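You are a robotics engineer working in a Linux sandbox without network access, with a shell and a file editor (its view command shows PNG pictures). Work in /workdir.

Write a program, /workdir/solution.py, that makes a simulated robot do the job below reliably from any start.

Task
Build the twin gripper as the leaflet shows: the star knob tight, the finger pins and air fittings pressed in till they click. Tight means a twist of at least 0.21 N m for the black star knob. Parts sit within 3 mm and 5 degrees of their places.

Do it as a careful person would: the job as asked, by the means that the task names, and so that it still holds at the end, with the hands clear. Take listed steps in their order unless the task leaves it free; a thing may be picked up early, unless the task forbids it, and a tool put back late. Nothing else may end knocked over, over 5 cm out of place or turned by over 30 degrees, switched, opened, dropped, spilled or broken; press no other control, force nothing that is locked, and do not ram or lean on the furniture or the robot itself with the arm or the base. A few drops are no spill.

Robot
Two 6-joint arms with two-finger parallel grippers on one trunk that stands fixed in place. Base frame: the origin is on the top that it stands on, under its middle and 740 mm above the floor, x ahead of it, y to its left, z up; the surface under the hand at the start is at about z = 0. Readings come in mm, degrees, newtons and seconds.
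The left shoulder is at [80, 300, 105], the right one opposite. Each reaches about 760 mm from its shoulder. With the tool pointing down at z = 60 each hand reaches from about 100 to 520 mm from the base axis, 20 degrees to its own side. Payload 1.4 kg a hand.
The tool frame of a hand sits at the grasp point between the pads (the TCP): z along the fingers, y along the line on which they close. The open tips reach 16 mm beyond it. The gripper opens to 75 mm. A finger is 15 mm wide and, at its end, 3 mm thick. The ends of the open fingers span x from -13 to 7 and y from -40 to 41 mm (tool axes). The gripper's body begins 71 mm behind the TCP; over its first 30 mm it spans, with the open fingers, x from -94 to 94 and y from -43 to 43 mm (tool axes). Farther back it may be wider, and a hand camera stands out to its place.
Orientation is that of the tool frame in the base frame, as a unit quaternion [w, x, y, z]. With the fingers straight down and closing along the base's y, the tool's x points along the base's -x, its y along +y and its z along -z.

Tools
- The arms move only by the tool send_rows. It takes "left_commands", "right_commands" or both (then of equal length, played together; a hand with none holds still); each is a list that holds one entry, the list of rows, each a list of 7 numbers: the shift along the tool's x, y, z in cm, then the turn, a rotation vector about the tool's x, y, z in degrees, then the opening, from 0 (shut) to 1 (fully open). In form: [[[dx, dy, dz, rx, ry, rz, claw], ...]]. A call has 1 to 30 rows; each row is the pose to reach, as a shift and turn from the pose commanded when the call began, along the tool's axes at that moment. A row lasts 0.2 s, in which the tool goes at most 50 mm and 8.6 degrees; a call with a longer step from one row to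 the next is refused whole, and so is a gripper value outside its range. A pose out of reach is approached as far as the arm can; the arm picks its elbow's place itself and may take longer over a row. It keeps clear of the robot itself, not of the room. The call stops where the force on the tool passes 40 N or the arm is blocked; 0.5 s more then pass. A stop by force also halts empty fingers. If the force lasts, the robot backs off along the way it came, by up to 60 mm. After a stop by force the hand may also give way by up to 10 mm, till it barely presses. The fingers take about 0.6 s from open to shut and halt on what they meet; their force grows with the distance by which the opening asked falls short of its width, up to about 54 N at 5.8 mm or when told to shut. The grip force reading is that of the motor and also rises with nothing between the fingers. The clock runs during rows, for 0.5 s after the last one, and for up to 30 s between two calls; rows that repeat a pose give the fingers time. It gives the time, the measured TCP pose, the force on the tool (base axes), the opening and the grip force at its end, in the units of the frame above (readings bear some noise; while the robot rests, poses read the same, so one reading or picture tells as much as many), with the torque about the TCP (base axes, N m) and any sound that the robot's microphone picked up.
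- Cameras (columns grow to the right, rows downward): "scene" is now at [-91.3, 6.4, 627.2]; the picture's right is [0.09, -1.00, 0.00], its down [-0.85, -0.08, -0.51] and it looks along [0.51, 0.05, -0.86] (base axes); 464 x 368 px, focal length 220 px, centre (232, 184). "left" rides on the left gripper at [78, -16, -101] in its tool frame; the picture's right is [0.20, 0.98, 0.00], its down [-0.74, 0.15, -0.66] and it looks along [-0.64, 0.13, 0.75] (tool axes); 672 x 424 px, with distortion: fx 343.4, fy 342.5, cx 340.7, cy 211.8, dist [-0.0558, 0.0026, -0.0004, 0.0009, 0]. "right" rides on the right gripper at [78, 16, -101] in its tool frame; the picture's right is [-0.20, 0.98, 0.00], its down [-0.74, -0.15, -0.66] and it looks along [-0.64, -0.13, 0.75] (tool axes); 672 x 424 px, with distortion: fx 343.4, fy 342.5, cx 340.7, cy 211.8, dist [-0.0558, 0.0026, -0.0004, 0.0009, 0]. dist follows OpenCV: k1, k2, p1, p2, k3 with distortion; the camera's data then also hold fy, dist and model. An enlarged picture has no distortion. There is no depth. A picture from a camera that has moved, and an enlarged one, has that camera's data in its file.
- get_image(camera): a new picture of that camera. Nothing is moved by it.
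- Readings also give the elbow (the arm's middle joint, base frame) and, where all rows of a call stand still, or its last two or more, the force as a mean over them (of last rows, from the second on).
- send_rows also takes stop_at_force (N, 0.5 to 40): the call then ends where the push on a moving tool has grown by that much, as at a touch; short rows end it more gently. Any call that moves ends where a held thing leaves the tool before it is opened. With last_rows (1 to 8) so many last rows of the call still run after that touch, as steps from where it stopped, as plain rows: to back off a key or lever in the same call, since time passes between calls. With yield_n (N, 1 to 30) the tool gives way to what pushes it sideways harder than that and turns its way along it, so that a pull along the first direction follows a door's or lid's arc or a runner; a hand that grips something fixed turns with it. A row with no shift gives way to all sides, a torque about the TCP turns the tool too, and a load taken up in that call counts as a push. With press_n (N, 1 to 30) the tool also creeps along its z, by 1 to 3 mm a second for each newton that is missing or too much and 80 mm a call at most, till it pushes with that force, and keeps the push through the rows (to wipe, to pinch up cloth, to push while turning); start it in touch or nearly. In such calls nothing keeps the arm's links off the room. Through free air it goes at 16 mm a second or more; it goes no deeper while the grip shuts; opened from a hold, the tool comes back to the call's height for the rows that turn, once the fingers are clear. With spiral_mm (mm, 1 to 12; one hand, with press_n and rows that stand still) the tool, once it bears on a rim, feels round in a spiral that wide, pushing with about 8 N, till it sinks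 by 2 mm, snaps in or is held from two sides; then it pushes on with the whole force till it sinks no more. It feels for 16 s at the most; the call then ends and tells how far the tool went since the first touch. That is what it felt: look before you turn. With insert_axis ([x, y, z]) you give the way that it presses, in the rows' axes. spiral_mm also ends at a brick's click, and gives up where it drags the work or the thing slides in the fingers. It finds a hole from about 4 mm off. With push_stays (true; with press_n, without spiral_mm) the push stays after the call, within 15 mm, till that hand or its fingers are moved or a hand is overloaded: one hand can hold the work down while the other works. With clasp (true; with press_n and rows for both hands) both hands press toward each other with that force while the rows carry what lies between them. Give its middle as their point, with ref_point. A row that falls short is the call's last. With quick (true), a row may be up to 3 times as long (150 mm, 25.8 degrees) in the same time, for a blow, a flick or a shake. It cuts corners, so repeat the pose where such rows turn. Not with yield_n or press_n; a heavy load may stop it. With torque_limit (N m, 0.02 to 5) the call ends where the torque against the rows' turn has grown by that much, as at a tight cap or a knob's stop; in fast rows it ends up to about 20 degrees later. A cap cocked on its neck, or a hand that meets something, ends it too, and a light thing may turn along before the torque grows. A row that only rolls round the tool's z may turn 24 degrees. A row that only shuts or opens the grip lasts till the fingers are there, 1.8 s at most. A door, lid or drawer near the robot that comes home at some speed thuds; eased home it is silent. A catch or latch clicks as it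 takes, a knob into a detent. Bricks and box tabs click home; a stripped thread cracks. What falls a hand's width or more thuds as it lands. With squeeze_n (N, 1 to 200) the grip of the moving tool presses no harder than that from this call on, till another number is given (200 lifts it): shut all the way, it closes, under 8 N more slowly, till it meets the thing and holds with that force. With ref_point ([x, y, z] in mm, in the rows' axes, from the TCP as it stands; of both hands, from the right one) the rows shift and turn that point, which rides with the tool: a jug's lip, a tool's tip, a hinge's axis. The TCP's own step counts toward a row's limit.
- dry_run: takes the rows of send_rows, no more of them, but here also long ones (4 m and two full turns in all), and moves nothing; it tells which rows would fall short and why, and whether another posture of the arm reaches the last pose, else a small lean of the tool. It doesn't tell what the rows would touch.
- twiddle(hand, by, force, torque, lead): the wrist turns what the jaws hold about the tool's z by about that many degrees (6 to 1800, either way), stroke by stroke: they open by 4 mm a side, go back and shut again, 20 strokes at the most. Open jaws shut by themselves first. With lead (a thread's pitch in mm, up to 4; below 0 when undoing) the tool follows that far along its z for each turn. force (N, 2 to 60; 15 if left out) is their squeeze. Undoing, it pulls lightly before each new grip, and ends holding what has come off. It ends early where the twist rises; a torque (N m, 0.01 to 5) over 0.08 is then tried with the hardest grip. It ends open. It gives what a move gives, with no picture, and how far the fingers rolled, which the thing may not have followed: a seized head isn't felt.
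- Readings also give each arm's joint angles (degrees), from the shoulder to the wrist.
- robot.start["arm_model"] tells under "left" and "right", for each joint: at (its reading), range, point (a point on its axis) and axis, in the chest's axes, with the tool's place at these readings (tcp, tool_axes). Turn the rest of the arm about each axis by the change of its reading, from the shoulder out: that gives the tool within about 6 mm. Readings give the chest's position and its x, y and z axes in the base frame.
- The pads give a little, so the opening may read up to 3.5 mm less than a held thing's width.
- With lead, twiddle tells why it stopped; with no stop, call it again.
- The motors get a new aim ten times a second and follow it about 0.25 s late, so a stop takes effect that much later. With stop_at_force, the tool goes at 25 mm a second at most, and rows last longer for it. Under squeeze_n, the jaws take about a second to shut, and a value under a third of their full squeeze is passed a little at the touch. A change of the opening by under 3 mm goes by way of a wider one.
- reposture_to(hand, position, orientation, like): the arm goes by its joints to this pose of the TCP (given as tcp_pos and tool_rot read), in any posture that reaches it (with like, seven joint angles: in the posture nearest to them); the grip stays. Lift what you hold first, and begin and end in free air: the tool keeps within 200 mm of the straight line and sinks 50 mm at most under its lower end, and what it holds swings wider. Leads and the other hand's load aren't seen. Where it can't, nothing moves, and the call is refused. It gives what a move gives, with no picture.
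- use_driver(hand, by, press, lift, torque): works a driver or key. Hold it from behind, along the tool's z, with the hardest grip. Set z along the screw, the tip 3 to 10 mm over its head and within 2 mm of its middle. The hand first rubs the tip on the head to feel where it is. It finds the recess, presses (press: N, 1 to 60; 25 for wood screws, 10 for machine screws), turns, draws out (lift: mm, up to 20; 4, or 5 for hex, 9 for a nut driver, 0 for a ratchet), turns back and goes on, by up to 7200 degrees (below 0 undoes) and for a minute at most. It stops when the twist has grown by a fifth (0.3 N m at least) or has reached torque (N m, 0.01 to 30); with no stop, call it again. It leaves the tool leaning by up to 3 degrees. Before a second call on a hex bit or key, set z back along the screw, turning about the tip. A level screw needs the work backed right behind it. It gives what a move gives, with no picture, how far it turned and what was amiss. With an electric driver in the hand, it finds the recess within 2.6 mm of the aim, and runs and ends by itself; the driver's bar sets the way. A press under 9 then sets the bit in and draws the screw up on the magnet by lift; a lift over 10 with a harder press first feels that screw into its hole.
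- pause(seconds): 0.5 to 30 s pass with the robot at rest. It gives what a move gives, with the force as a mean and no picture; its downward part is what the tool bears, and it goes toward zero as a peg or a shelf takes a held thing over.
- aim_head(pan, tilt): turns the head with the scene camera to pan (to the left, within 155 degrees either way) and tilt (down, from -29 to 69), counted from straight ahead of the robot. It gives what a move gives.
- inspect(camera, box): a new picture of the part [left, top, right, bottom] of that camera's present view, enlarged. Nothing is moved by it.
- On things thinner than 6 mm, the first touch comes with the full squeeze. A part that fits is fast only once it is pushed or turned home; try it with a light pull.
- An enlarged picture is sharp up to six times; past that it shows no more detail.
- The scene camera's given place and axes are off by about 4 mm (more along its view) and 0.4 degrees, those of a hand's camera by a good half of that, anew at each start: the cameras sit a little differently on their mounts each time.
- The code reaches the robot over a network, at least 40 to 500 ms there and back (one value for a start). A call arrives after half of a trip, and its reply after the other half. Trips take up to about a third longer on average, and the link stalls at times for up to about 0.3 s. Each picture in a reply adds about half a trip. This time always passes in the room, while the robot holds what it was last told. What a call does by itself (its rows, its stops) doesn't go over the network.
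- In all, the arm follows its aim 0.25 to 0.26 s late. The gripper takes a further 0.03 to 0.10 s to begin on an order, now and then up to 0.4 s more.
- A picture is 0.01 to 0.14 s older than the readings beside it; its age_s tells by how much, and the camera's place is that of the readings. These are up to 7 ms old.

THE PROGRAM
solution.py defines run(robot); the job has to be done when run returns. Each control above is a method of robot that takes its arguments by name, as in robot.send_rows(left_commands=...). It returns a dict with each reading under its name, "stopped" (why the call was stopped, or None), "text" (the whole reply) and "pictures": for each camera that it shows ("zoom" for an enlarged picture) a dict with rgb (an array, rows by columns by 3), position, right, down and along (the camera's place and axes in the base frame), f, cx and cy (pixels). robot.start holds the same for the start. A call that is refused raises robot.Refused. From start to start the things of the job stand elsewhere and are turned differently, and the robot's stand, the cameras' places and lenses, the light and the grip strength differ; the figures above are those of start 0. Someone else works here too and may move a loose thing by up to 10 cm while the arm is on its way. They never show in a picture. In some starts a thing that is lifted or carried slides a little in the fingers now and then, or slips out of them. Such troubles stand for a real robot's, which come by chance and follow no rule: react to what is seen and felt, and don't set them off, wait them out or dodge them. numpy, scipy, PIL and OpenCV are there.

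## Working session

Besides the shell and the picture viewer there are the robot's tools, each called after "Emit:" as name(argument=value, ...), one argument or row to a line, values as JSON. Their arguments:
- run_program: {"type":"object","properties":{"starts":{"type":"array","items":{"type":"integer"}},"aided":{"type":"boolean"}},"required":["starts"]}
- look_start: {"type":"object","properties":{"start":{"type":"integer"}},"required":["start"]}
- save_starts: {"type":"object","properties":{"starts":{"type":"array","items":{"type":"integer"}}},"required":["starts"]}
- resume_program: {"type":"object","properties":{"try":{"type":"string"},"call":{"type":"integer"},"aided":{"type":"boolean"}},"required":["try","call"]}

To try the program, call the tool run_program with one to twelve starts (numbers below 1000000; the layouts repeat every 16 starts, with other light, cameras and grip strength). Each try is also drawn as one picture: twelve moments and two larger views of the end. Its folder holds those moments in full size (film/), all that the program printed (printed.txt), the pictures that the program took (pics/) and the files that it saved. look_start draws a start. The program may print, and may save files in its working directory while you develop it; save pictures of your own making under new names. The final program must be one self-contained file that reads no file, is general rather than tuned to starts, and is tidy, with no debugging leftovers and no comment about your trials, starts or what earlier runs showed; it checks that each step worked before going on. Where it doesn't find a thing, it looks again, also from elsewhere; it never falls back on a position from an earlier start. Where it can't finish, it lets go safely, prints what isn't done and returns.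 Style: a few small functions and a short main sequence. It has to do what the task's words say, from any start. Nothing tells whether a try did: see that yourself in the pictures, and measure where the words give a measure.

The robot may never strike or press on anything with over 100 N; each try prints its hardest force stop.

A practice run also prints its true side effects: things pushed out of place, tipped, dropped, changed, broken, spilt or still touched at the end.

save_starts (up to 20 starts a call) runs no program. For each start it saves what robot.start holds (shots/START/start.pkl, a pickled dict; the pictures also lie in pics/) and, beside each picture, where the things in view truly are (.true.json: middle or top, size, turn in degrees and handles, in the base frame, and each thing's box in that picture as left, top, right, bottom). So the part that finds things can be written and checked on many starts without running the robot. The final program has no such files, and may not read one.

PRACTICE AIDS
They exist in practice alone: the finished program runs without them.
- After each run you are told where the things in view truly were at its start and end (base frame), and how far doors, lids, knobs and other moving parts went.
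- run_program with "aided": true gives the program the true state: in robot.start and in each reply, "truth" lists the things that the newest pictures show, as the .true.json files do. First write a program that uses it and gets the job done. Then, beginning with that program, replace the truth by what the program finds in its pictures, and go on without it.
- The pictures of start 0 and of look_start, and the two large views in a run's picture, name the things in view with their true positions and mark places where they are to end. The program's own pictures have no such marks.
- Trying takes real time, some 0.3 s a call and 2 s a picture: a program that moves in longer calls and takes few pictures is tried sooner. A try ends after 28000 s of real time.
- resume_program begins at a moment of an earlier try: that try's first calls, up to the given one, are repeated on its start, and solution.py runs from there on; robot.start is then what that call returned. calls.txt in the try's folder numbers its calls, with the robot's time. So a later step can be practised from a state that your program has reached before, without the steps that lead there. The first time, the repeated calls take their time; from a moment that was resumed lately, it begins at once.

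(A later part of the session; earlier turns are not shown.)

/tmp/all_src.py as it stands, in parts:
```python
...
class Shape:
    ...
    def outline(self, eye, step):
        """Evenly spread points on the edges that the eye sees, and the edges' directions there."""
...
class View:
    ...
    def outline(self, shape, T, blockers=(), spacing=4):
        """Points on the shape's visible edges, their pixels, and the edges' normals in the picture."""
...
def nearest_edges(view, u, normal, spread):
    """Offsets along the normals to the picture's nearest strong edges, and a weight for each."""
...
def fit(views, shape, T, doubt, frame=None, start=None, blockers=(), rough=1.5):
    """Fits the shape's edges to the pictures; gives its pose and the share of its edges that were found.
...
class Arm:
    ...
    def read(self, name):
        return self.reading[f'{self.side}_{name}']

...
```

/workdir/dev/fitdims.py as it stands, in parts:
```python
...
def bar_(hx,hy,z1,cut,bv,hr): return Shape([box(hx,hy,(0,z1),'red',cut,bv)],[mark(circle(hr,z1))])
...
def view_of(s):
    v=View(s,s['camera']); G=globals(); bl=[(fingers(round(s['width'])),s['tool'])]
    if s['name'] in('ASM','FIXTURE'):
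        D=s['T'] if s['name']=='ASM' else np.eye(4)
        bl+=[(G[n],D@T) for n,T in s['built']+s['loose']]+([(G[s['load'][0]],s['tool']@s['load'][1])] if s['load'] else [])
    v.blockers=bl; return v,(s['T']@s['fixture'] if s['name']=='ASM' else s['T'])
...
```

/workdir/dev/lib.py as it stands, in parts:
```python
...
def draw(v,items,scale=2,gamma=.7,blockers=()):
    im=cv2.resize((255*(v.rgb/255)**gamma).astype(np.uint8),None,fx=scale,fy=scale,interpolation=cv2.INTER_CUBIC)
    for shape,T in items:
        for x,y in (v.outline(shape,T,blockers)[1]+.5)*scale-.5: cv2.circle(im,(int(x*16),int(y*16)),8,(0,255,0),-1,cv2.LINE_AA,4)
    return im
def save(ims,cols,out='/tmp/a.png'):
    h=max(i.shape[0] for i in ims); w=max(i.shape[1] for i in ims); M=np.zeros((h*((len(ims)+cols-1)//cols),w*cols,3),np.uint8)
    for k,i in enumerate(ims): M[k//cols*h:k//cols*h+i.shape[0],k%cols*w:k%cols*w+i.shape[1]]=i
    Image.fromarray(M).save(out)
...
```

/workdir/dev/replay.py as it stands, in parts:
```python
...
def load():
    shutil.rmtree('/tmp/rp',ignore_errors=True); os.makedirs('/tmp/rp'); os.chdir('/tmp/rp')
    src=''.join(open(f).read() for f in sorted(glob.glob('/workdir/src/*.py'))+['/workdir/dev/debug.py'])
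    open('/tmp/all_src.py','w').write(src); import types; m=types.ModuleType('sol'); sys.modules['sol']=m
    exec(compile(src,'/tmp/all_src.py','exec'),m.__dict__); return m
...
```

```bash
cd /workdir && cat src/d_plan.py && cat dev/debug.py
```

```text
# ---------------------------------------------------------------- the bench

@dataclass(eq=False)
class Part:
    kind: Kind
    pose: np.ndarray
    score: float = 1

    @property
    def middle(self):
        return move(self.pose, self.kind.shape.middle)

    def put(self, T):
        """Takes a new pose, in that one of its look-alike turns which is nearest to the old one."""
        D, period = inv(T) @ self.pose, self.kind.period
        angle = np.degrees(np.arctan2(D[1, 0] - D[0, 1], D[0, 0] + D[1, 1]))
        self.pose = T @ turn(z=round(angle / period) * period if period else angle)


class Bench:
    """What is known to stand on the table, and the arms that work there."""

    def __init__(self, robot):
        self.robot, self.arms = robot, [Arm(robot, 'left'), Arm(robot, 'right')]
        self.fixture, self.scene_error = None, np.eye(4)
        self.furniture = [(POLE, np.eye(4))]
        self.loose, self.built = [], {}

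    def assembly(self):
        return [(FIXTURE, self.fixture)] + [(p.kind.shape, p.pose) for p in self.built.values()]

    def things(self, but=None):
        parts = [(p.kind.shape, p.pose) for p in self.loose if p is not but]
        return self.furniture + parts + (self.assembly() if self.fixture is not None else [])

    def room(self, but=None):
        return cKDTree(np.vstack([move(T, shape.skin) for shape, T in self.things(but)]) * STRETCH)

    def free_seats(self, kind):
        return [i for i in range(len(kind.seats)) if (kind, i) not in self.built]

    def missing(self, kind):
        held = [arm.load for arm in self.arms if arm.load]
        return len(self.free_seats(kind)) - sum(p.kind is kind for p in self.loose + held)

    def update(self, views, near=None):
        """Brings the loose parts up to date with the pictures, everywhere or near a place."""
        def wanted(spot):
            return (norm(spot - near) < 160 if near is not None else -20 < spot[0] < 620) and view.sees(spot[None])[0]

        for kind in filter(self.free_seats, KINDS):
            found, known = [], [p for p in self.loose if p.kind is kind]
            for view in views:
                found += [Part(kind, T, score) for score, T in detect(view, kind, wanted) if score > 0.58]
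            parts = []
            for new in sorted(found, key=lambda p: -p.score):
                if all(norm(new.middle - p.middle) > 0.7 * np.ptp(kind.shape.corners[:, 0]) + 3 for p in parts):
                    old = next((p for p in known if norm(new.middle - p.middle) < 15), new)
                    old.put(new.pose)
                    old.score = new.score
                    parts.append(old)
            parts += [p for p in known if p not in parts and not any(is_gone(view, p) for view in views)]
            count = self.missing(kind) + len(known)
            self.loose = [p for p in self.loose if p not in known] + parts[:count]
        note('loose', '; '.join('%s %.0f,%.0f,%.0f s%.2f t%.0f' % (p.kind.name[-4:], *p.middle, p.score, tilt(p.pose)) for p in self.loose))  # dev


def is_gone(view, part):
    in_view = view.sees(move(part.pose, part.kind.shape.corners)).mean() > 0.8
    return in_view and likeness(view, part.kind.shape, part.pose, 8)[0] < 0.25


# ---------------------------------------------------------------- planning

STRETCH = (1, 1, 2)     # heights are surer than places, so gaps in height count double
REST = 35, 230, 190, 20


def gaps(room, points, poses, most=30):
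    """For each tool pose, the gap between the tool's points and the room, and their least height."""
    placed = points @ poses[:, :3, :3].transpose(0, 2, 1) + poses[:, None, :3, 3]
    return room.query(placed * STRETCH, distance_upper_bound=most)[0].min(1).clip(0, most), placed[..., 2].min(1)


def above(arm, T, height, pull):
    """Joint angles for the tool raised to a height and pulled in, leaning out as far as that needs."""
    out = unit((T[:3, 3] - arm.base) * (1, 1, 0))
    radius = (T[:3, 3] - arm.base) @ out
    place = arm.base + out * max(radius - pull, min(radius + pull, 230)) + (0, 0, max(height, T[2, 3]))
    q, margin = arm.inverse([pose(np.cross(out, (0, 0, lean)), place) @ pose(rotvec(T)) for lean in range(0, 50, 6)])
    return q[np.argmax(margin > 3)] if margin.max() > 3 else None


def travel(arm, bench, goal):
    """Takes the hand to a pose by a way that stays clear of all things, and high over any that were moved."""
    start, (end,), room = arm.pose(), arm.inverse(goal)[0], bench.room()
    points = np.vstack([move(T, shape.skin[::3]) for shape, T in arm.hand()])
    ways = []
    for height, pull in [(0, 0), (110, 0), (150, 0), (180, 0), (150, 60), (190, 60), (190, 130), (220, 200)]:
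        corners = [arm.joints(), above(arm, start, height, pull), above(arm, goal, height, pull), end]
        if any(q is None for q in corners):
            continue
        poses = arm.forward(np.vstack([np.linspace(a, b, n) for a, b, n in zip(corners, corners[1:], (8, 24, 8))]))
        gap, low = gaps(room, points, poses)
        gap = np.minimum(gap, low - 45)
        wanted = np.minimum.reduce([gap[i] + 0.3 * norm(poses[:, :3, 3] - poses[i, :3, 3], axis=1) for i in (0, -1)])
        ways.append(((gap - np.minimum(wanted, 28)).min(), corners))
        if ways[-1][0] > -2:
            break
    spare, corners = max(ways, key=lambda w: w[0], default=(-99, None))
    note('travel', arm.side, goal[:3, 3], len(ways), spare)  # dev
    if spare < -15:
        raise Trouble(f'the {arm.side} arm has no free way')
    arm.follow(corners[1:])


def make_room(arm, bench):
    """Takes the other hand out of this one's way."""
    for other in bench.arms:
        if other is not arm and other.pose()[1, 3] * other.sign < 410:
            travel(other, bench, other.stance(*REST))


def rate(arm, room, tools, opening, rise):
    """A cost for working at each tool pose and coming down to it from rise mm; infinite where that won't do."""
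    q, margin = arm.inverse(np.concatenate([tools, shift(z=rise) @ tools]))
    margin, cost = margin.reshape(2, -1).min(0), np.full(len(tools), np.inf)
    able = np.flatnonzero(margin > 3)
    if len(able):
        gap, low = gaps(room, fingers(round(opening)).skin, tools[able], 16)
        folded = (np.degrees(q[able, 2]) - 125).clip(0) / 8
        ease = 3 * np.exp(-margin[able] / 5) + 0.3 * q[able, 5] ** 2 + folded + 12 * np.exp(-gap / 3)
        cost[able] = np.where((gap > 3) & (low > 0), ease, np.inf)
    return cost


@dataclass
class Grasp:
    arm: Arm
    part: Part
    tool: np.ndarray    # in the part's frame
    width: float
    style: tuple        # grasps of one style differ only by a look-alike turn of the part
    cost: float = 0


def grasps(arm, part):
    kind = part.kind
    leans = (-20, -10, 0, 10, 20, 30, 40) if tilt(part.pose) < 45 else (-65, -60, -55, 55, 60, 65)
    return [Grasp(arm, part, shift(z=height) @ turn(z=angle) @ turn(y=180 - lean) @ shift(z=-11.5), width,
                  (lean, angle * (kind.period == 360)), (lean / 18) ** 2 + (width > 35))
            for angle, height, width in kind.grips for lean in leans]


def pick_options(bench, part):
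    """The grasps by which the part can be picked where it is, with their costs."""
    room, options, corners = bench.room(but=part), [], move(part.pose, part.kind.shape.corners[::5])
    near = [(shape, T) for shape, T in bench.things(but=part) if norm(T[:3, 3] - part.middle) < 200]
    for arm in bench.arms:
        every = grasps(arm, part)
        for width in {g.width for g in every}:
            some = [g for g in every if g.width == width]
            tools = part.pose @ np.array([g.tool for g in some])
            for g, tool, cost in zip(some, tools, rate(arm, room, tools, width + 13, max(20, 75 - tools[0, 2, 3]))):
                if cost < np.inf:
                    eye = (tool @ arm.mount)[:3, 3]
                    hidden = [shape.hides(move(inv(T), eye), move(inv(T), corners)) for shape, T in near]
                    g.cost += cost + 6 * np.any(hidden + [np.zeros(len(corners))], 0).mean()
                    options.append(g)
    return options


def put_costs(room, arm, part, rise, upright=False):
    """For each style of grasp, the cost for the arm of putting the part where it is."""
    every, costs = [g for g in grasps(arm, part) if not (upright and g.style[0])], {}
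    for width in {g.width for g in every}:
        some = [g for g in every if g.width == width]
        for g, cost in zip(some, rate(arm, room, part.pose @ np.array([g.tool for g in some]), width + 7, rise)):
            costs[arm, g.style] = min(cost, costs.get((arm, g.style), np.inf))
    return costs


def seat_costs(bench, kind, seat):
    room, part = bench.room(), Part(kind, bench.fixture @ kind.seats[seat])
    return {key: cost for arm in bench.arms
            for key, cost in put_costs(room, arm, part, kind.depth + 12, kind is KNOBS).items()}


def best_grasp(options, onward):
    """The cheapest grasp that the robot allows, counting the onward cost of its arm and style."""
    ranked = sorted(((g.cost + onward.get((g.arm, g.style), np.inf), g) for g in options), key=lambda r: r[0])
    return next(((cost, g) for cost, g in ranked[:25] if cost < np.inf and g.arm.allows(g.part.pose @ g.tool)),
                (np.inf, None))


def best_turn(arm, bench, T, rise):
    """Of the held part's look-alike poses at T, the one that the arm reaches best, and its cost."""
    period = arm.load.kind.period
    poses = np.array([T @ turn(z=a) for a in np.arange(0, 359, period if period > 90 else 10)])
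    cost = rate(arm, bench.room(), poses @ inv(arm.grip), arm.read('grip_width') + 8, rise)
    return poses[cost.argmin()], cost.min()


# ---- dev only
import pickle, traceback, time as _time
from PIL import Image
np.set_printoptions(linewidth=250, suppress=True, precision=2)
_LOG = open('notes.txt', 'w', buffering=1); _N = [0, 0, 0.0]
def note(*a):
    print(f'{_N[0]:4d}', *[f'{x:.2f}' if isinstance(x, (float, np.floating)) else x for x in a], file=_LOG)
def shot(tag, v, items, blockers=()):
    _N[1] += 1
    im = (255 * (v.rgb / 255) ** .75).astype(np.uint8).copy()
    for shape, T in items:
        for x, y in v.outline(shape, T, blockers, 6)[1]: cv2.circle(im, (int(x * 16), int(y * 16)), 8, (0, 255, 0), -1, cv2.LINE_AA, 4)
    Image.fromarray(im).save(f'v{_N[1]:03d}_{tag}.jpg', quality=88); note('  shot', _N[1], tag)
_STD = ('time_s', 'left_', 'right_', 'chest', 'head pan', 'left joints allow', 'right joints allow')
class _Spy:
    def __init__(s, robot): s._r = robot; s.start = robot.start; s.Refused = robot.Refused; s.tape = [('start', {}, robot.start)]
    def __getattr__(s, name):
        def call(**kw):
            _N[0] += 1
            r = getattr(s._r, name)(**kw); s.tape.append((name, kw, r))
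            if name in ('send_rows', 'twiddle', 'pause'):
                _N[2] = r['time_s']
                extra = [l for l in r['text'].split('\n') if not l.startswith(_STD)]
                opt = {k: v for k, v in kw.items() if 'commands' not in k and k != 'insert_axis'}
                if extra or opt:
                    h = kw.get('hand') or ('left' if 'left_commands' in kw else 'right')
                    note('  >', name, opt, extra, 'F', r[h + '_wrist_force'], 'w', r[h + '_grip_width'], 't', r['time_s'])
            return r
        return call
def _ids():
    d = {k: v for k, v in globals().items() if isinstance(v, (Kind, Shape))}
    d.update({f'HOLDERS{i}': h for i, h in enumerate(HOLDERS)}); d.update(Bench=Bench, Arm=Arm, Part=Part, View=View)
    return d
def keep(bench, **extra):
    names = {id(v): k for k, v in _ids().items()}
    class P(pickle.Pickler):
        def persistent_id(s, o):
            if isinstance(o, _Spy): return 'robot'
            if isinstance(o, View): return 'none'
            if isinstance(o, np.ndarray) and o.ndim == 3 and o.size > 1e5: return 'img%d,%d' % o.shape[:2]
            return names.get(id(o))
    with open(f'state_{_N[0]:04d}.pkl', 'wb') as f: P(f).dump((bench, extra))
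def restore(blob, robot):
    import io
    class U(pickle.Unpickler):
        def persistent_load(s, k):
            return robot if k == 'robot' else None if k == 'none' else np.zeros((*eval(k[3:]), 3), np.uint8) if k[:3] == 'img' else _ids()[k]
    return U(io.BytesIO(blob)).load()
_run = run
def run(robot):
    spy = _Spy(robot); t = _time.time()
    try: _run(spy)
    except Exception as e:
        note(traceback.format_exc()); print('EXC', repr(e))
    note('END', _N[2], _time.time() - t)
    pickle.dump(spy.tape, open('tape.pkl', 'wb'))
```

```bash
cd /workdir && cat src/e_job.py
```

```text
# ---------------------------------------------------------------- looking round

def scene_view(bench, place=None, detail=1.0):
    """A scene picture: all of it, or round a place with so many mm to a pixel."""
    picture = bench.robot.get_image(camera='scene')['pictures']['scene'] if place is None else None
    if place is None:
        bench.overview = View(picture, bench.scene_error @ camera_pose(picture))
        return bench.overview
    view = bench.overview
    half = view.size / 2 * detail * view.f / ((place - view.eye) @ view.camera[:3, 2])
    middle = np.clip(view.pixel(np.array(place)), half, view.size - half)
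    picture = enlarge(bench.robot, 'scene', [*middle - half, *middle + half])
    return View(picture, bench.scene_error @ camera_pose(picture), bench.furniture)


def guesses_in(view, xs, ys, angles):
    places = np.array([(x, y, 0) for x in xs for y in ys], float)
    return [shift(*p) @ turn(z=a) for p in places[view.sees(places)] for a in angles]


def find_fixed(views, shape, name):
    """The pose of a thing that is fixed to the table, from the picture that shows it best."""
    grid = range(120, 450, 80), range(-420, 420, 80), range(-18, 19, 6)
    score, T = max((scan(view, shape, guesses_in(view, *grid), 60) for view in views), key=lambda r: r[0])
    note('fixed', name, score, T[:3, 3])  # dev
    if score < 0.15:
        raise Trouble(f'the {name} was not found')
    return T


def find_leaflets(bench):
    found = []
    for pan in (40, -40, 0):
        bench.robot.aim_head(pan=pan, tilt=60 if pan == 0 else 48)
        view = scene_view(bench)
        for y in np.sign(pan) * np.array([350, 650]) if pan else [0]:
            guesses = guesses_in(view, range(250, 560, 50), y + np.arange(-250, 251, 50), (-6, 0, 6))
            found.append(scan(view, LEAFLET, guesses, 12))
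    note('leaflets', [(round(s, 2), T[:3, 3].round()) for s, T in found])  # dev
    poses = []
    for score, T in sorted(found, key=lambda r: -r[0]):
        if score > 0.24 and all(norm(T[:3, 3] - U[:3, 3]) > 380 for U in poses):
            poses.append(T)
    return poses


def tiles(bench):
    return [scene_view(bench, (x, y, 15)) for x in (130, 370) for y in (-290, 60, 410)]


def stand_aside(bench):
    for arm in bench.arms:
        if bench.fixture is None:
            arm.follow(arm.inverse([arm.stance(0, 250, 200, 20)])[0])
        else:
            travel(arm, bench, arm.stance(*REST))
        arm.follow(arm.inverse([arm.stance(105, 250, 200, 20), arm.stance(105, 470, 200, 30)])[0])


def come_back(bench):
    for arm in bench.arms:
        arm.follow(arm.inverse([arm.stance(105, 250, 200, 20), arm.stance(*REST)])[0])


def survey(bench):
    """Finds the fixture, the furniture and the loose parts with the arms out of the scene camera's way."""
    stand_aside(bench)
    leaflets = find_leaflets(bench)
    views = tiles(bench)
    rough = find_fixed(views, FIXTURE, 'fixture')
    holders = [find_fixed(views, shape, 'holder') for shape in HOLDERS]
    T, _ = track([scene_view(bench, rough[:3, 3] + (0, 0, 30), 0.6)], FIXTURE, rough, (0.5, 0.5, 3, 8, 8, 8), 5)
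    bench.scene_error = shift(z=-T[2, 3])
    bench.fixture = shift(*T[:2, 3]) @ turn(z=rotvec(T)[2])
    bench.furniture += [(shape, shift(*U[:2, 3]) @ turn(z=rotvec(U)[2]))
                        for shape, U in [*zip(HOLDERS, holders), *((LEAFLET, U) for U in leaflets)]]
    for view in views:
        view.eye[2] -= T[2, 3]
        view.blockers = bench.things()
    bench.update(views)
    come_back(bench)


def viewpoints(arm, bench, count):
    """Tool poses from which the camera looks at the fixture and that tell most about the joints' errors."""
    target = bench.fixture[:3, 3] + (0, 0, 35)
    heading = np.degrees(np.arctan2(*(target - arm.base)[1::-1]))
    turns = [turn(z=heading + a) @ turn(x=side) @ turn(y=180 - lean)
             for a in range(-75, 76, 25) for side in (-15, 0, 15) for lean in (-15, 0, 15)]
    tools = np.array([shift(*target) @ R @ shift(*-move(arm.mount, np.array([0, -0.12 * far, far]))) for R in turns
                      for far in (220, 260, 300)])
    q, margin = arm.inverse(tools)
    gap, low = gaps(bench.room(), fingers(OPEN).skin[::3], tools, 40)
    able = np.flatnonzero((margin > 8) & (gap >= 40) & (low > 85) & (np.degrees(q[:, 2]) < 125))
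    J = np.concatenate([arm.chain(q[able])[1] * (2, 2, 2, 1, 1, 1) / 30, np.tile(np.eye(6)[3:] * 8, (len(able), 1, 1))], 1)
    known, chosen = np.eye(9), []
    for _ in range(min(count, len(able))):
        best = np.linalg.slogdet(known + J @ J.transpose(0, 2, 1))[1].argmax()
        known, chosen = known + J[best] @ J[best].T, chosen + [able[best]]
    return tools[sorted(chosen, key=lambda i: q[i, 5])]


def calibrate(arm, bench):
    """Finds how the camera sits, from the fingers, and the joints' errors, from views of the fixture."""
    make_room(arm, bench)
    target, lenses, sights = bench.fixture @ shift(z=35), [], []

    def misses(x):
        stand = shift(*arm.base) @ pose(x[6:9], x[9:]) @ shift(*-arm.base)
        tools = [stand @ arm.chain(q + np.radians(x[:6]))[0] @ inv(arm.chain(q)[0]) for q, _, _ in sights]
        seen = [tool @ camera @ arm.lens @ fixture for tool, (_, camera, fixture) in zip(tools, sights)]
        miss = twist(inv(target) @ np.array(seen) @ shift(z=35)) * (4, 4, 4, 2, 2, 2)
        return np.r_[miss.ravel(), x / (3, 3, 3, 3, 3, 3, 0.3, 0.3, 0.3, 10, 10, 4)], stand

    for tool in viewpoints(arm, bench, 5):
        travel(arm, bench, tool)
        view, q = arm.look(), arm.joints()
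        T, share = track([view], fingers(OPEN, False), view.tool, (0.17, 0.17, 0.17, 3, 3, 3), 8, view.tool)
        if share > 0.3:
            lenses.append(twist(inv(arm.mount) @ inv(T) @ view.camera))
        camera = inv(arm.correction(q)) @ view.camera @ inv(arm.lens)
        arm.lens = pose(*np.split(np.median(lenses, 0), 2)) if lenses else arm.lens
        view.blockers = [(fingers(OPEN), T), *[(p.kind.shape, p.pose) for p in bench.loose]]
        T = bench.fixture
        for reach, angles in ((45, (-6, -3, 0, 3, 6)), (8, (-1.5, 0, 1.5))):
            T, found = track([view], FIXTURE, T, (5, 5, 5, 25, 25, 25), reach, None, [(0, 0, a) for a in angles], rough=4)
        note('sight', arm.side, share, found, twist(inv(bench.fixture) @ T), twist(arm.lens))  # dev
        shot('cal', view, [(FIXTURE, T)])  # dev
        if found > 0.55:
            sights.append((q - arm.offsets, camera, inv(view.camera) @ T))
            x = least_squares(lambda x: misses(x)[0], np.zeros(12), loss='soft_l1').x
            arm.offsets, arm.stand = np.radians(x[:6]), misses(x)[1]
            note('errors', x, misses(x)[0][:-12].std())  # dev
    if len(sights) < 2 or not lenses:
        raise Trouble(f'the {arm.side} camera did not find the fixture')


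# ---------------------------------------------------------------- handling

def hand_view(arm, bench, points=None, but=None):
    """A hand picture in which all but one thing count as being in the way."""
    view = arm.look(points, bench.things(but))
    view.blockers.append((arm.hand()[0][0], view.tool))
    return view


def lift(arm, least=20):
    """Goes straight up by at least so much, and till the hand and its load are above all loose things."""
    T = arm.pose()
    low = min(move(T @ U, shape.corners)[:, 2].min() for shape, U in arm.hand())
    for rise in np.linspace(max(least, 60 - low), 10, 5):
        if arm.inverse(shift(z=rise) @ T)[1] > 1:
            return arm.nudge(shift(z=rise) @ T, 12)


def sight(arm, bench, part, doubt, reach, turns=((0, 0, 0),)):
    """Measures a part's pose in a close picture; tells whether it is there."""
    shape = part.kind.shape
    view = hand_view(arm, bench, move(part.pose, shape.corners), part)
    T, found = track([view], shape, part.pose, doubt, reach, None, turns)
    score = likeness(view, shape, T, 1)[0]
    note('sight', part.kind.name, found, score, twist(inv(part.pose) @ T))  # dev
    shot('sight', view, [(shape, T)])  # dev
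    if found > 0.5 and score > 0.3:
        part.put(T)
    return found > 0.5 and score > 0.3


def pick(bench, grasp):
    """Picks a part; gives False if it is no longer where the plan had it."""
    arm, part = grasp.arm, grasp.part
    make_room(arm, bench)
    arm.set_opening(grasp.width + 13)
    planned = part.pose @ grasp.tool
    travel(arm, bench, shift(z=max(20, 75 - planned[2, 3])) @ planned)
    view = arm.look(None, bench.furniture + bench.assembly())
    view.blockers.append((arm.hand()[0][0], view.tool))
    bench.update([view], part.middle)
    shot('hover', view, [(p.kind.shape, p.pose) for p in bench.loose])  # dev
    change = twist(inv(planned) @ part.pose @ grasp.tool)
    note('change', change)  # dev
    if part not in bench.loose or norm(change[:3]) > 10 or norm(change[3:]) > 7:
        return False
    arm.settle(shift(z=max(20, 55 - planned[2, 3])) @ part.pose @ grasp.tool, 2.5)
    arm.nudge(shift(z=6) @ part.pose @ grasp.tool)
    if not sight(arm, bench, part, (1, 1, 3, 4, 4, 3), 5):
        lift(arm)
        return False
    arm.settle(part.pose @ grasp.tool, 0.8, (0, 0, 11.5))
    arm.grip = inv(arm.pose()) @ part.pose
    arm.set_opening(0)
    note('gripped', arm.read('grip_width'), arm.read('finger_force'), twist(arm.grip))  # dev
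    if abs(arm.read('grip_width') - grasp.width + 1.5) > 3.5:
        raise Trouble(f'the fingers did not get the {part.kind.name}')
    bench.loose.remove(part)
    arm.load = part
    lift(arm)
    return True


def sight_load(arm, view):
    """Measures how the part sits in the fingers."""
    kind, hand = arm.load.kind, [(arm.hand()[0][0], view.tool)]
    if arm.read('grip_width') < 8:
        raise Trouble(f'the {kind.name} slipped out')
    frame, T = view.tool @ shift(z=8), view.tool @ arm.grip
    turns = [(0, a, 0) for a in range(-24, 25, 6)] + [(0, 0, a) for a in (-16, -8, 8, 16) if kind is KNOBS]
    T, found = track([view], kind.shape, T, (1, 8, 8 if kind is KNOBS else 1.5, 4, 1, 4), 8, frame, turns, hand)
    note('load', found, twist(inv(frame) @ T @ inv(arm.grip) @ shift(z=8)))  # dev
    shot('load', view, [(kind.shape, T)])  # dev
    if found < 0.45:
        raise Trouble(f'the {kind.name} was not seen in the fingers')
    arm.load.pose = view.tool @ arm.grip
    arm.load.put(T)
    arm.grip = inv(view.tool) @ arm.load.pose


def sight_seat(arm, bench, seat):
    """Measures the held part and where its seat is, as this hand sees it from here."""
    kind = arm.load.kind
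    close = arm.look(np.vstack([move(T, kind.shape.corners) for T in (arm.pose() @ arm.grip, shift(z=kind.depth) @ seat)]))
    sight_load(arm, close)
    views = [arm.look(), close]
    blockers = [(shape, close.tool @ T) for shape, T in arm.hand()] + [(p.kind.shape, p.pose) for p in bench.loose]
    T, found = track(views, join(bench.assembly()), np.eye(4), (1, 1, 1, 3, 3, 3), 6, shift(*seat[:3, 3]), blockers=blockers)
    note('seat', found, twist(inv(seat) @ T @ seat))  # dev
    shot('seat', views[0], [(join(bench.assembly()), T)], blockers)  # dev
    if found < 0.4:
        raise Trouble('the fixture was not seen')
    return T @ seat


def press(arm, force, **options):
    down = arm.read_pose()[:3, :3].T @ inv(arm.correction(arm.joints()))[:3, :3] @ (0, 0, -1)
    arm.send(arm.still(2), press_n=force, insert_axis=[float(v) for v in down], **options)


def roll(arm, centre, angle, step=7, **options):
    """Turns the hand clockwise round an upright axis by the angle, or by as much of it as the arm can."""
    about = shift(*centre)
    angles = np.linspace(0, angle, int(abs(angle) / step) + 2)[1:]
    q, margin = arm.inverse([about @ turn(z=-a) @ inv(about) @ arm.pose() for a in angles])
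    q = q[:np.argmax(np.r_[margin, 0] < 4)]
    for start in range(0, len(q), 20):
        arm.send(arm.rows(q[start:start + 20]), **options)
        if arm.reading['stopped']:
            break
    note('roll', angle, len(q), 'Mz', arm.read('torque')[2], 'w', arm.read('grip_width'))  # dev
    return len(q) == len(angles)


def regrip(arm, bench, knob):
    """Lets go of the knob, winds the wrist back and takes the knob again."""
    arm.set_opening(38)
    arm.load = None
    roll(arm, knob.middle, -240, 8)
    if not sight(arm, bench, knob, (2, 2, 10, 3, 3, 3), 5, [(0, 0, a) for a in range(-24, 25, 8)]):
        raise Trouble('the star knob is not on the stud')
    heading = rotvec(arm.pose() @ turn(y=180))[2]
    arm.settle(shift(*knob.pose[:3, 3]) @ turn(z=heading) @ shift(z=21.5) @ turn(y=180), 1, (0, 0, 11.5), 4)
    arm.set_opening(0)


def tighten(arm, bench):
    """Runs the held knob down the thread stroke by stroke, till it resists with twice the twist that is asked."""
    knob = arm.load
    knob.pose = arm.pose() @ arm.grip
    roll(arm, knob.middle, 240, press_n=4, torque_limit=0.3)
    snug = False
    for _ in range(18):
        regrip(arm, bench, knob)
        if not snug:
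            roll(arm, knob.middle, 240, torque_limit=0.25)
        snug, twists = snug or bool(arm.reading['stopped']), []
        while snug and roll(arm, knob.middle, 6, 2, torque_limit=1):
            twists.append(arm.read('torque')[2])
            if len(twists) >= 3 and np.median(twists[-3:]) >= 0.42:
                return
            snug = len(twists) < 8 or np.median(twists[-5:]) > 0.13
    raise Trouble('the star knob does not get tight')


def insert(arm, bench, index):
    """Brings the held part over its seat, aligns it by eye and presses it in."""
    part, kind = arm.load, arm.load.kind
    seat, cost = best_turn(arm, bench, bench.fixture @ kind.seats[index], kind.depth + 12)
    if cost == np.inf:
        raise Trouble(f'the {kind.name} cannot be brought to its seat')
    travel(arm, bench, shift(z=kind.depth + 12) @ seat @ inv(arm.grip))
    for gap, within in ((5, 1), (1.5, 0.5)):
        seen = sight_seat(arm, bench, seat)
        arm.settle(seen @ shift(z=kind.depth + gap) @ inv(arm.grip), within, arm.grip[:3, 3])
    press(arm, FORCE[kind.name], spiral_mm=3)
    note('pressed', twist(inv(seen) @ arm.pose() @ arm.grip))  # dev
    keep(bench, seen=seen, seat=seat, side=arm.side, index=index)  # dev
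    if kind is KNOBS:
        tighten(arm, bench)
    arm.set_opening(arm.read('grip_width') + 9)
    arm.load, part.pose = None, seen
    lift(arm, 25)
    there = sight(arm, bench, part, (3, 3, 3, 3, 3, 3), 10)
    note('placed', there, twist(inv(seen) @ part.pose))  # dev
    part.pose = seat
    bench.built[kind, index] = part


FORCE = {'gripper unit': 10, 'clamp bar': 8, 'star knob': 5, 'finger pin': 25, 'air fitting': 25}


def install(bench, kind):
    """Puts one more part of a kind in its seat."""
    for _ in range(6):
        keep(bench)  # dev
        index = max(bench.free_seats(kind), key=lambda i: kind.seats[i][0, 3])
        onward = seat_costs(bench, kind, index)
        plans = [best_grasp(pick_options(bench, p), onward) for p in bench.loose if p.kind is kind]
        cost, grasp = max((p for p in plans if p[1]), key=lambda p: p[0], default=(0, None))
        if grasp is None:
            raise Trouble(f'no {kind.name} can be reached')
        note('PLAN', kind.name, index, grasp.arm.side, grasp.style, cost, grasp.part.middle)  # dev
        if pick(bench, grasp):
            return insert(grasp.arm, bench, index)
    raise Trouble(f'the {kind.name} kept getting away')


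def run(robot):
    bench = Bench(robot)
    survey(bench)
    for arm in bench.arms:
        calibrate(arm, bench)
    for kind in KINDS:
        while bench.free_seats(kind):
            install(bench, kind)
    for arm in bench.arms:
        travel(arm, bench, arm.stance(*REST))
```

View /workdir/start0/pics/000_scene.png

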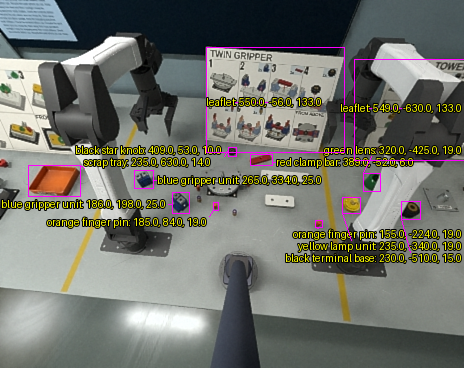

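```bash
cd /workdir && ls; ls runs | tr '\n' ' '; ls dev states shots; cat dev/t10.py dev/fitdims.py dev/lib.py dev/resume.py dev/collect.py
```

```text
bak
build.sh
dev
pics
runs
shots
solution.py
src
start0
states
002_start0 003_start0 004_start0 004_start16 005_start0 006_start0 008_start1 008_start10 008_start11 008_start12 008_start2 008_start3 008_start4 008_start5 008_start6 008_start7 008_start8 008_start9 009_start0 009_start13 009_start14 009_start15 010_start0 010_start16 010_start6 011_start5 012_start5 013_start5 014_start5 015_start5 016_start5 017_start16 017_start17 017_start18 017_start19 017_start20 017_start22 017_start23 017_start24 017_start25 017_start26 017_start27 017_start28 018_start16 019_start16 dev:
an4.py
armerr.py
armerr2.py
ba0.py
basic.py
collect.py
debug.py
exp1.py
exp2.py
exp3.py
exp4.py
fitdims.py
fitfing.py
fitfix.py
fitparts.py
fix16.pkl
fixviews.pkl
kin.py
lib.py
mont.py
n.sh
replay.py
resume.py
show.py
t1.py
t10.py
t2.py
t3.py
t4.py
t5.py
t6.py
t7.py
t8.py
t9.py
tape.py
vis0.py
vis1.py
x_knob.py
x_knob2.py
x_tap.py
x_wig.py

shots:
0
1
10
11
12
13
14
15
16
17
18
19
2
20
21
22
23
24
25
26
27
28
29
3
30
31
4
5
6
7
8
9

states:
014_140.pkl
014_174.pkl
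col_014_start5.pkl
col_017_start16.pkl
col_017_start17.pkl
col_017_start19.pkl
col_017_start20.pkl
col_017_start22.pkl
col_017_start23.pkl
col_017_start24.pkl
col_017_start25.pkl
col_017_start26.pkl
col_017_start27.pkl
col_017_start28.pkl
__name__='x'; exec(open('/workdir/dev/fitdims.py').read())
def tablez(name,sh):
    Z=[]
    for s in S:
        if s['name']==name and s['tag']=='sight' and s['T'][2,3]<10:
            v,T=view_of(s); T,f=fit([v],sh,T,(1,1,3,4,4,4)); Z.append(T[2,3])
    print(name,len(Z),'table z %.2f +- %.2f'%(np.mean(Z),np.std(Z)))
for n in ('UNIT','BAR','KNOB','PIN','FITTING'): tablez(n,globals()[n])
for kw,fx in ((dict(hx=39,bv=.8,z1=12,cut=1.5),('hx','bv')),(dict(hx=39,bv=.8,z1=12,cut=1.5),('hx',))):
    P,_,_=solve('BAR',fx,**kw); tablez('BAR',bar_(**P))
exec(open('/workdir/dev/lib.py').read())
import sys
def note(*a): pass
S=[s for f in sorted(glob.glob('/workdir/states/col_*.pkl')) for s in pickle.load(open(f,'rb'))]
def unit_(hx,hy,z1,cut,bv,tx,ty,tz,tb,jx,jy0,jy1,jz,jb,hr,s0,s1,sz0,sz1,z0=0):
    return Shape([box((10,tx),ty,(0,tz),'blue',bevel=tb),box(hx,hy,(z0,z1),'blue',cut,bv)]+[box(jx,(jy0*s,jy1*s),(z1-2,jz),bevel=jb) for s in BOTH],
      [mark(circle(hr,jz,(0,11*s))) for s in BOTH]+[mark([(-hx,y*s,z) for y,z in((s0,sz0),(s1,sz0),(s1,sz1),(s0,sz1))],(-1,0,0)) for s in BOTH])
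def bar_(hx,hy,z1,cut,bv,hr): return Shape([box(hx,hy,(0,z1),'red',cut,bv)],[mark(circle(hr,z1))])
def pin_(r0,z1,r1,z2,r2,z3,ch,bv): return Shape([rod(r0,(0,z1+1),bevel=.5),rod(r1,(z1,z2),bevel=.3),rod(r2,(z2-1,z3),'orange',chamfer=ch,bevel=bv)])
def fit_(r0,z1,r1,z2,b1,r2,z3,z4,b2,hr): return Shape([rod(r0,(0,z1+1),'brass',bevel=.5),rod(r1,(z1,z2),'brass',bevel=b1),rod(r2,(z3,z4),'blue',bevel=b2)],[mark(circle(hr,z4))])
def fix_(h,bz,bb,R,dz0,dz1,db,px,py,pb,cr,cz,sr,sz,dr,dz,hr,hx,hy,lx0,lx1,ly):
    return Shape([box(h,h,(0,bz),bevel=bb),rod(R,(dz0,dz1),n=64,bevel=db),box(px,py,(dz1-1,42),bevel=pb),rod(cr,(40,cz),bevel=.4),rod(sr,(cz-2,sz),n=16,chamfer=1)]
      +[rod(dr,(40,dz),at=(11*a,55*b),n=16,chamfer=.7) for a in BOTH for b in BOTH],[mark(circle(hr,dz1,(hx,hy*s))) for s in BOTH]+[mark([(lx0,-ly,dz1),(lx0,ly,dz1),(lx1,ly,dz1),(lx1,-ly,dz1)])])
M=dict(UNIT=(unit_,dict(hx=15,hy=20,z1=40,cut=1.5,bv=1,tx=26,ty=15,tz=12,tb=.8,jx=9,jy0=2.5,jy1=19.5,jz=50,jb=.8,hr=3.9,s0=6.65,s1=9.3,sz0=3.8,sz1=36),'hy'),
 BAR=(bar_,dict(hx=39.3,hy=12,z1=11,cut=1.8,bv=.8,hr=3.7),'hy'),
 PIN=(pin_,dict(r0=3.5,z1=9,r1=6.5,z2=12,r2=6.5,z3=37,ch=1,bv=.5),'r2'),
 FITTING=(fit_,dict(r0=4,z1=9,r1=7,z2=26,b1=.5,r2=6.5,z3=26.5,z4=30,b2=.5,hr=2.9),'r1'),
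 FIXTURE=(fix_,dict(h=50,bz=8,bb=1,R=55,dz0=18,dz1=32,db=.8,px=21,py=73,pb=.8,cr=6,cz=50,sr=3,sz=74,dr=3,dz=51,hr=4.37,hx=-37,hy=25,lx0=-44.3,lx1=-37.3,ly=7),'R'))
def view_of(s):
    v=View(s,s['camera']); G=globals(); bl=[(fingers(round(s['width'])),s['tool'])]
    if s['name'] in('ASM','FIXTURE'):
        D=s['T'] if s['name']=='ASM' else np.eye(4)
        bl+=[(G[n],D@T) for n,T in s['built']+s['loose']]+([(G[s['load'][0]],s['tool']@s['load'][1])] if s['load'] else [])
    v.blockers=bl; return v,(s['T']@s['fixture'] if s['name']=='ASM' else s['T'])
def solve(name,fixed=(),iters=5,**start):
    make,P,anchor=M[name]; P=dict(P,**start); keys=[k for k in P if k not in(anchor,*fixed)]
    sam=[s for s in S if s['name']==name or (name=='FIXTURE' and s['name']=='ASM' and len(s['built'])<2)]
    sam=sam[::max(1,len(sam)//60)]; VT=[list(view_of(s)) for s in sam]; P0=dict(P)
    for it in range(iters):
        sh=make(**P); pert=[make(**dict(P,**{k:P[k]+.1})) for k in keys]; H=np.eye(len(keys))*20; g=-20*np.array([P[k]-P0[k] for k in keys]); F=[]; E=[]
        for vt in VT:
            v,T=vt; T,found=fit([v],sh,T,(3,3,3,5,5,5),rough=.8); vt[1]=T
            if found<.5: continue
            pts,u,n=v.outline(sh,T); off,w=nearest_edges(v,u,n,1.5); w=w/(1+(off/.8)**2)**2
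            mid=move(T,sh.middle); J=[]
            for k in range(6):
                d=np.zeros(6); d[k]=.01; J.append(((v.pixel(move(shift(*mid)@pose(d[:3],d[3:])@shift(*-mid),pts))-u)*n).sum(1)/.01)
            eye=move(inv(T),v.eye); loc=move(inv(T),pts)
            for q in pert:
                dp,_=q.outline(eye,.12*(3 if name=='FIXTURE' else 1)); dist,i=cKDTree(dp).query(loc)
                J.append(np.where(dist<.35,((v.pixel(move(T,dp[i]))-u)*n).sum(1)/.1,0))
            J=np.array(J).T; A=J.T@(J*w[:,None]); b=J.T@(w*off); Ai=inv(A[:6,:6]+np.eye(6)*.01)
            H+=A[6:,6:]-A[6:,:6]@Ai@A[:6,6:]; g+=b[6:]-A[6:,:6]@Ai@b[:6]; F.append(found); E.append(np.sqrt((w*off**2).sum()/w.sum()))
        d=np.linalg.solve(H,g)*1.3
        for k,x in zip(keys,d): P[k]=max(P[k]+x,.02) if P[k]>0 else P[k]+x
    print(name,len(F),'found %.3f rms %.3f'%(np.mean(F),np.mean(E)),' '.join(f'{k}={v:.2f}' for k,v in P.items()),'last step %.2f'%abs(d).max(),flush=True)
    return P,sam,VT
if __name__=='__main__':
    for n in sys.argv[1:]: solve(n)
import glob,pickle,json,time
from PIL import Image
src=''.join(open(f).read() for f in sorted(glob.glob('/workdir/src/*.py')))
open('/tmp/all_src.py','w').write(src); exec(compile(src,'/tmp/all_src.py','exec'))
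np.set_printoptions(linewidth=200,suppress=True,precision=2)
def survey_log(s):
    L=pickle.load(open(glob.glob(f'/workdir/runs/00[89]_start{s}')[0]+'/log.pkl','rb')); return L['start'],{l['tag']:l['pic'] for l in L['log']}
def truth(s,all=False):
    T={}
    for st in (s%16,s%16+16):
      for f in glob.glob(f'/workdir/shots/{st}/pics/*.true.json'):
        for t in json.load(open(f))['things']:
            n=t['name']
            if all or any(k in n for k in('gripper unit','bar','knob','pin','fitting')): T[(n if all else n.split()[-1],tuple(t['centre'][:2]))]=t['yaw']
    return T
def draw(v,items,scale=2,gamma=.7,blockers=()):
    im=cv2.resize((255*(v.rgb/255)**gamma).astype(np.uint8),None,fx=scale,fy=scale,interpolation=cv2.INTER_CUBIC)
    for shape,T in items:
        for x,y in (v.outline(shape,T,blockers)[1]+.5)*scale-.5: cv2.circle(im,(int(x*16),int(y*16)),8,(0,255,0),-1,cv2.LINE_AA,4)
    return im
def save(ims,cols,out='/tmp/a.png'):
    h=max(i.shape[0] for i in ims); w=max(i.shape[1] for i in ims); M=np.zeros((h*((len(ims)+cols-1)//cols),w*cols,3),np.uint8)
    for k,i in enumerate(ims): M[k//cols*h:k//cols*h+i.shape[0],k%cols*w:k%cols*w+i.shape[1]]=i
    Image.fromarray(M).save(out)
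def yaw(T): return np.degrees(np.arctan2(T[1,0],T[0,0]))
"""resume.py STATEFILE script.py : script defines go(bench, **extra)"""
import sys,base64,glob
src=''.join(open(f).read() for f in sorted(glob.glob('/workdir/src/*.py'))+['/workdir/dev/debug.py',sys.argv[2]])
src+=f'''
def _run(spy):
    import base64
    bench, extra = restore(base64.b64decode({base64.b64encode(open(sys.argv[1],'rb').read())!r}), spy)
    go(bench, **extra)
'''
open('/workdir/solution.py','w').write(src)
import sys,glob,pickle,os,types,shutil
sys.path.insert(0,'/workdir/dev'); import replay
import numpy as np
ver=sys.argv[1]
for run in sys.argv[2:]:
    d=f'/tmp/col_{run}'; os.makedirs(d,exist_ok=True); os.chdir(d)
    src=''.join(open(f).read() for f in sorted(glob.glob(f'/workdir/bak/{ver}/*.py'))+['/workdir/dev/debug.py'])
    m=types.ModuleType('sol'); sys.modules['sol']=m; exec(compile(src,'x','exec'),m.__dict__)
    out=[]; names={id(v):k for k,v in m.__dict__.items() if isinstance(v,m.Shape)}; cur={}
    B=m.Bench.__init__
    def init(s,r): B(s,r); cur['b']=s
    m.Bench.__init__=init; m.keep=lambda *a,**k:None
    def shot(tag,v,items,blockers=()):
        if tag=='hover': return
        b=cur['b']; arm=min(b.arms,key=lambda a:np.linalg.norm(a.pose()[:3,3]-v.tool[:3,3])); shape,T=items[0]
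        out.append(dict(run=run,call=m._N[0],tag=tag,name=names.get(id(shape),'ASM'),T=T,rgb=v.rgb,f=v.f,cx=v.centre[0]+.5,cy=v.centre[1]+.5,camera=v.camera,tool=v.tool,side=arm.side,
            width=arm.read('grip_width'),load=(names[id(arm.load.kind.shape)],arm.grip) if arm.load else None,fixture=b.fixture,
            built=[(names[id(p.kind.shape)],p.pose) for p in b.built.values()],loose=[(names[id(p.kind.shape)],p.pose) for p in b.loose]))
    m.shot=shot
    try: m.run(replay.Tape(run))
    except replay.Done: pass
    pickle.dump(out,open(f'/workdir/states/col_{run}.pkl','wb')); print(run,len(out),flush=True)
```

```bash
cd /workdir && python3 - <<'E'
import json,glob
seen={}
for f in glob.glob('shots/*/pics/*.true.json'):
    for t in json.load(open(f))['things']:
        seen.setdefault(t['name'],t)
for k,t in seen.items(): print(k,{a:b for a,b in t.items() if a not in('name','box')})
E
ls runs/017_start16 | head -30; cat dev/x_tap.py; cat dev/replay.py
```

```text
blue gripper unit {'centre': [261.0, 222.0, 25.0], 'size': [41.0, 40.0, 50.0], 'yaw': -159.0, 'tilt': 0, 'foot_top_z': [0.0, 50.0]}
red clamp bar {'centre': [404.0, 201.0, 6.0], 'size': [78.0, 24.0, 11.0], 'yaw': -151.0, 'tilt': 0, 'foot_top_z': [0.0, 11.0]}
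black star knob {'centre': [162.0, 48.0, 10.0], 'size': [30.0, 30.0, 20.0], 'yaw': -63.0, 'tilt': 0, 'foot_top_z': [0.0, 20.0]}
yellow lamp unit {'centre': [235.0, -390.0, 19.0], 'size': [50.0, 50.0, 38.0], 'yaw': -90.0, 'tilt': 0, 'foot_top_z': [0.0, 38.0]}
green lens {'centre': [320.0, -475.0, 19.0], 'size': [50.0, 50.0, 37.0], 'yaw': -90.0, 'tilt': 0, 'foot_top_z': [0.0, 37.0]}
leaflet {'centre': [576.0, 91.0, 133.0], 'size': [420.0, 193.0, 265.0], 'yaw': -87.0, 'tilt': 0, 'foot_top_z': [0.0, 265.0]}
black terminal base {'centre': [230.0, -560.0, 15.0], 'size': [50.0, 50.0, 29.0], 'yaw': -90.0, 'tilt': 0, 'foot_top_z': [0.0, 29.0]}
scrap tray {'centre': [235.0, 580.0, 14.0], 'size': [120.0, 100.0, 28.0], 'yaw': -90.0, 'tilt': 0, 'foot_top_z': [0.0, 28.0]}
orange finger pin {'centre': [397.0, -155.0, 19.0], 'size': [13.0, 13.0, 37.0], 'yaw': 170.0, 'tilt': 0, 'foot_top_z': [0.0, 37.0]}
white top cap {'centre': [225.0, -625.0, 9.0], 'size': [50.0, 50.0, 17.0], 'yaw': -90.0, 'tilt': 0, 'foot_top_z': [0.0, 17.0]}
red lamp unit {'centre': [325.0, -710.0, 19.0], 'size': [50.0, 50.0, 38.0], 'yaw': -90.0, 'tilt': 0, 'foot_top_z': [0.0, 38.0]}
brass air fitting {'centre': [433.0, 99.0, 15.0], 'size': [14.0, 14.0, 30.0], 'yaw': -39.0, 'tilt': 0, 'foot_top_z': [0.0, 31.0]}
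calls.txt
film
film.png
notes.txt
pics
printed.txt
solution.py
state_0044.pkl
state_0071.pkl
state_0074.pkl
state_0100.pkl
state_0103.pkl
state_0140.pkl
state_0143.pkl
state_0177.pkl
tape.pkl
v001_cal.jpg
v002_cal.jpg
v003_cal.jpg
v004_cal.jpg
v005_cal.jpg
v006_cal.jpg
v007_cal.jpg
v008_cal.jpg
v009_cal.jpg
v010_cal.jpg
v011_hover.jpg
v012_sight.jpg
v013_load.jpg
v014_seat.jpg
def go(bench):
    kind = UNITS
    index = max(bench.free_seats(kind), key=lambda i: kind.seats[i][0, 3])
    onward = seat_costs(bench, kind, index)
    plans = [best_grasp(pick_options(bench, p), onward) for p in bench.loose if p.kind is kind]
    cost, grasp = max((p for p in plans if p[1]), key=lambda p: p[0])
    pick(bench, grasp); arm = grasp.arm
    seat, cost = best_turn(arm, bench, bench.fixture @ kind.seats[index], kind.depth + 12)
    travel(arm, bench, shift(z=kind.depth + 12) @ seat @ inv(arm.grip))
    seen = sight_seat(arm, bench, seat)
    arm.settle(seen @ shift(z=kind.depth + 3) @ inv(arm.grip), 1, arm.grip[:3, 3])
    seen = sight_seat(arm, bench, seat); seen = sight_seat(arm, bench, seat)
    note('EYE', move(inv(seen), (arm.pose() @ arm.mount)[:3, 3]), 'tool', twist(inv(seen) @ arm.pose()))
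    grip = arm.grip.copy()
    for k, (dx, dy) in enumerate([(0, 0)] + [(r * np.cos(a), r * np.sin(a)) for r in (1.3, 2.6) for a in np.arange(8) * np.pi / 4 + r]):
        arm.grip = grip
        arm.settle(seen @ shift(dx, dy, kind.depth + 2.5) @ inv(grip), .6, grip[:3, 3], 6)
        p0 = twist(inv(seen) @ arm.pose() @ grip)
        s2 = sight_seat(arm, bench, seat); pv = twist(inv(s2) @ arm.pose() @ arm.grip)
        ps = []
        for j in range(3):
            arm.nudge(shift(z=-2.5) @ arm.pose()); ps.append(twist(inv(seen) @ arm.pose() @ grip)[3:])
        note('TAP', k, 'read', p0[3:], 'vis', pv[3:], 'then', *ps, 'Fz', arm.read('wrist_force')[2])
        arm.nudge(shift(z=8) @ arm.pose())
"""usage: replay.py RUN [ncalls] -> replays tape through current src in /tmp/rp (notes.txt, overlays)"""
import sys,os,glob,pickle,shutil
class Done(BaseException): pass
class Tape:
    class Refused(Exception): pass
    def __init__(s,run,n=10**9):
        s.t=pickle.load(open(f'/workdir/runs/{run}/tape.pkl','rb')); s.start=s.t[0][2]; s.i=0; s.n=n
    def __getattr__(s,name):
        def call(**kw):
            s.i+=1
            if s.i>=len(s.t) or s.i>s.n or s.t[s.i][0]!=name:
                print('tape ends/diverges at',s.i,name,s.t[s.i][0] if s.i<len(s.t) else None); raise Done()
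            return s.t[s.i][2]
        return call
def load():
    shutil.rmtree('/tmp/rp',ignore_errors=True); os.makedirs('/tmp/rp'); os.chdir('/tmp/rp')
    src=''.join(open(f).read() for f in sorted(glob.glob('/workdir/src/*.py'))+['/workdir/dev/debug.py'])
    open('/tmp/all_src.py','w').write(src); import types; m=types.ModuleType('sol'); sys.modules['sol']=m
    exec(compile(src,'/tmp/all_src.py','exec'),m.__dict__); return m
def play(m,run,n=10**9):
    keep={}; B=m.Bench.__init__
    def init(s,r): B(s,r); keep['b']=s
    m.Bench.__init__=init
    try: m.run(Tape(run,n))
    except Done: pass
    m.Bench.__init__=B
    return keep.get('b')
if __name__=='__main__':
    play(load(),sys.argv[1],int(sys.argv[2]) if len(sys.argv)>2 else 10**9)
```

```bash
cd /workdir && cat > dev/t11.py <<'E'
__name__='x'; exec(open('/workdir/dev/fitdims.py').read())
sam=[s for s in S if s['name']=='BAR']
print(len(sam),[ (s['tag']) for s in sam].count('sight'))
def ev(sh):
    Z=[];F=[];E=[]
    for s in sam:
        v,T=view_of(s); T,f=fit([v],sh,T,(2,2,3,4,4,4))
        if f<.4: continue
        pts,u,n=v.outline(sh,T); off,w=nearest_edges(v,u,n,1.5); w=w/(1+(off/.8)**2)**2
        F.append(f); E.append(np.sqrt((w*off**2).sum()/w.sum()))
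        if s['tag']=='sight' and s['T'][2,3]<10: Z.append(T[2,3])
    return 'n %d found %.3f rms %.3f table z %.2f +- %.2f'%(len(F),np.mean(F),np.mean(E),np.mean(Z),np.std(Z))
for bv,cut in ((0,2),(.8,1.5),(1.2,1.2),(1.5,1),(1.5,0),(2,0),(2.5,0)):
    print(bv,cut,ev(bar_(39,12,11,cut,bv,3.73)),flush=True)
E
python3 dev/t11.py
```

```text
33 17
0 2 n 31 found 0.829 rms 0.291 table z -1.48 +- 0.95
0.8 1.5 n 31 found 0.802 rms 0.294 table z 0.14 +- 1.05
1.2 1.2 n 31 found 0.786 rms 0.295 table z 0.63 +- 1.05
1.5 1 n 31 found 0.772 rms 0.304 table z 1.08 +- 1.05
1.5 0 n 31 found 0.791 rms 0.300 table z 1.45 +- 0.83
2 0 n 31 found 0.782 rms 0.281 table z 2.12 +- 1.22
2.5 0 n 31 found 0.759 rms 0.287 table z 2.80 +- 1.29
```

```bash
cd /workdir && sed -i "s|^BAR = Shape.*|BAR = Shape([box(39, 12, (0, 11), 'red', cut=1.4, bevel=1)], [mark(circle(3.73, 11))])|" src/a_geo.py && cat > /tmp/t.py <<'E'
__name__='x'; exec(open('/workdir/dev/fitdims.py').read())
ims=[]
for name,n in (('BAR',2),('KNOB',2)):
    sam=[s for s in S if s['name']==name]
    for s in ([x for x in sam if x['tag']=='sight'][:1]+[x for x in sam if x['tag']=='load'][:1]):
        v,T=view_of(s); sh=globals()[name]; T,f=fit([v],sh,T,(2,2,3,4,4,4)); print(name,s['tag'],f,T[2,3])
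        ims.append(draw(v,[(sh,T)],scale=1))
save(ims,2)
E
python3 /tmp/t.py
```

```text
BAR sight 0.7993630573248408 0.24199906717463548
BAR load 0.7822222222222223 99.4858080978411
KNOB sight 0.6183206106870229 1.718615121110048
KNOB load 0.6352941176470588 86.01046380588211
```

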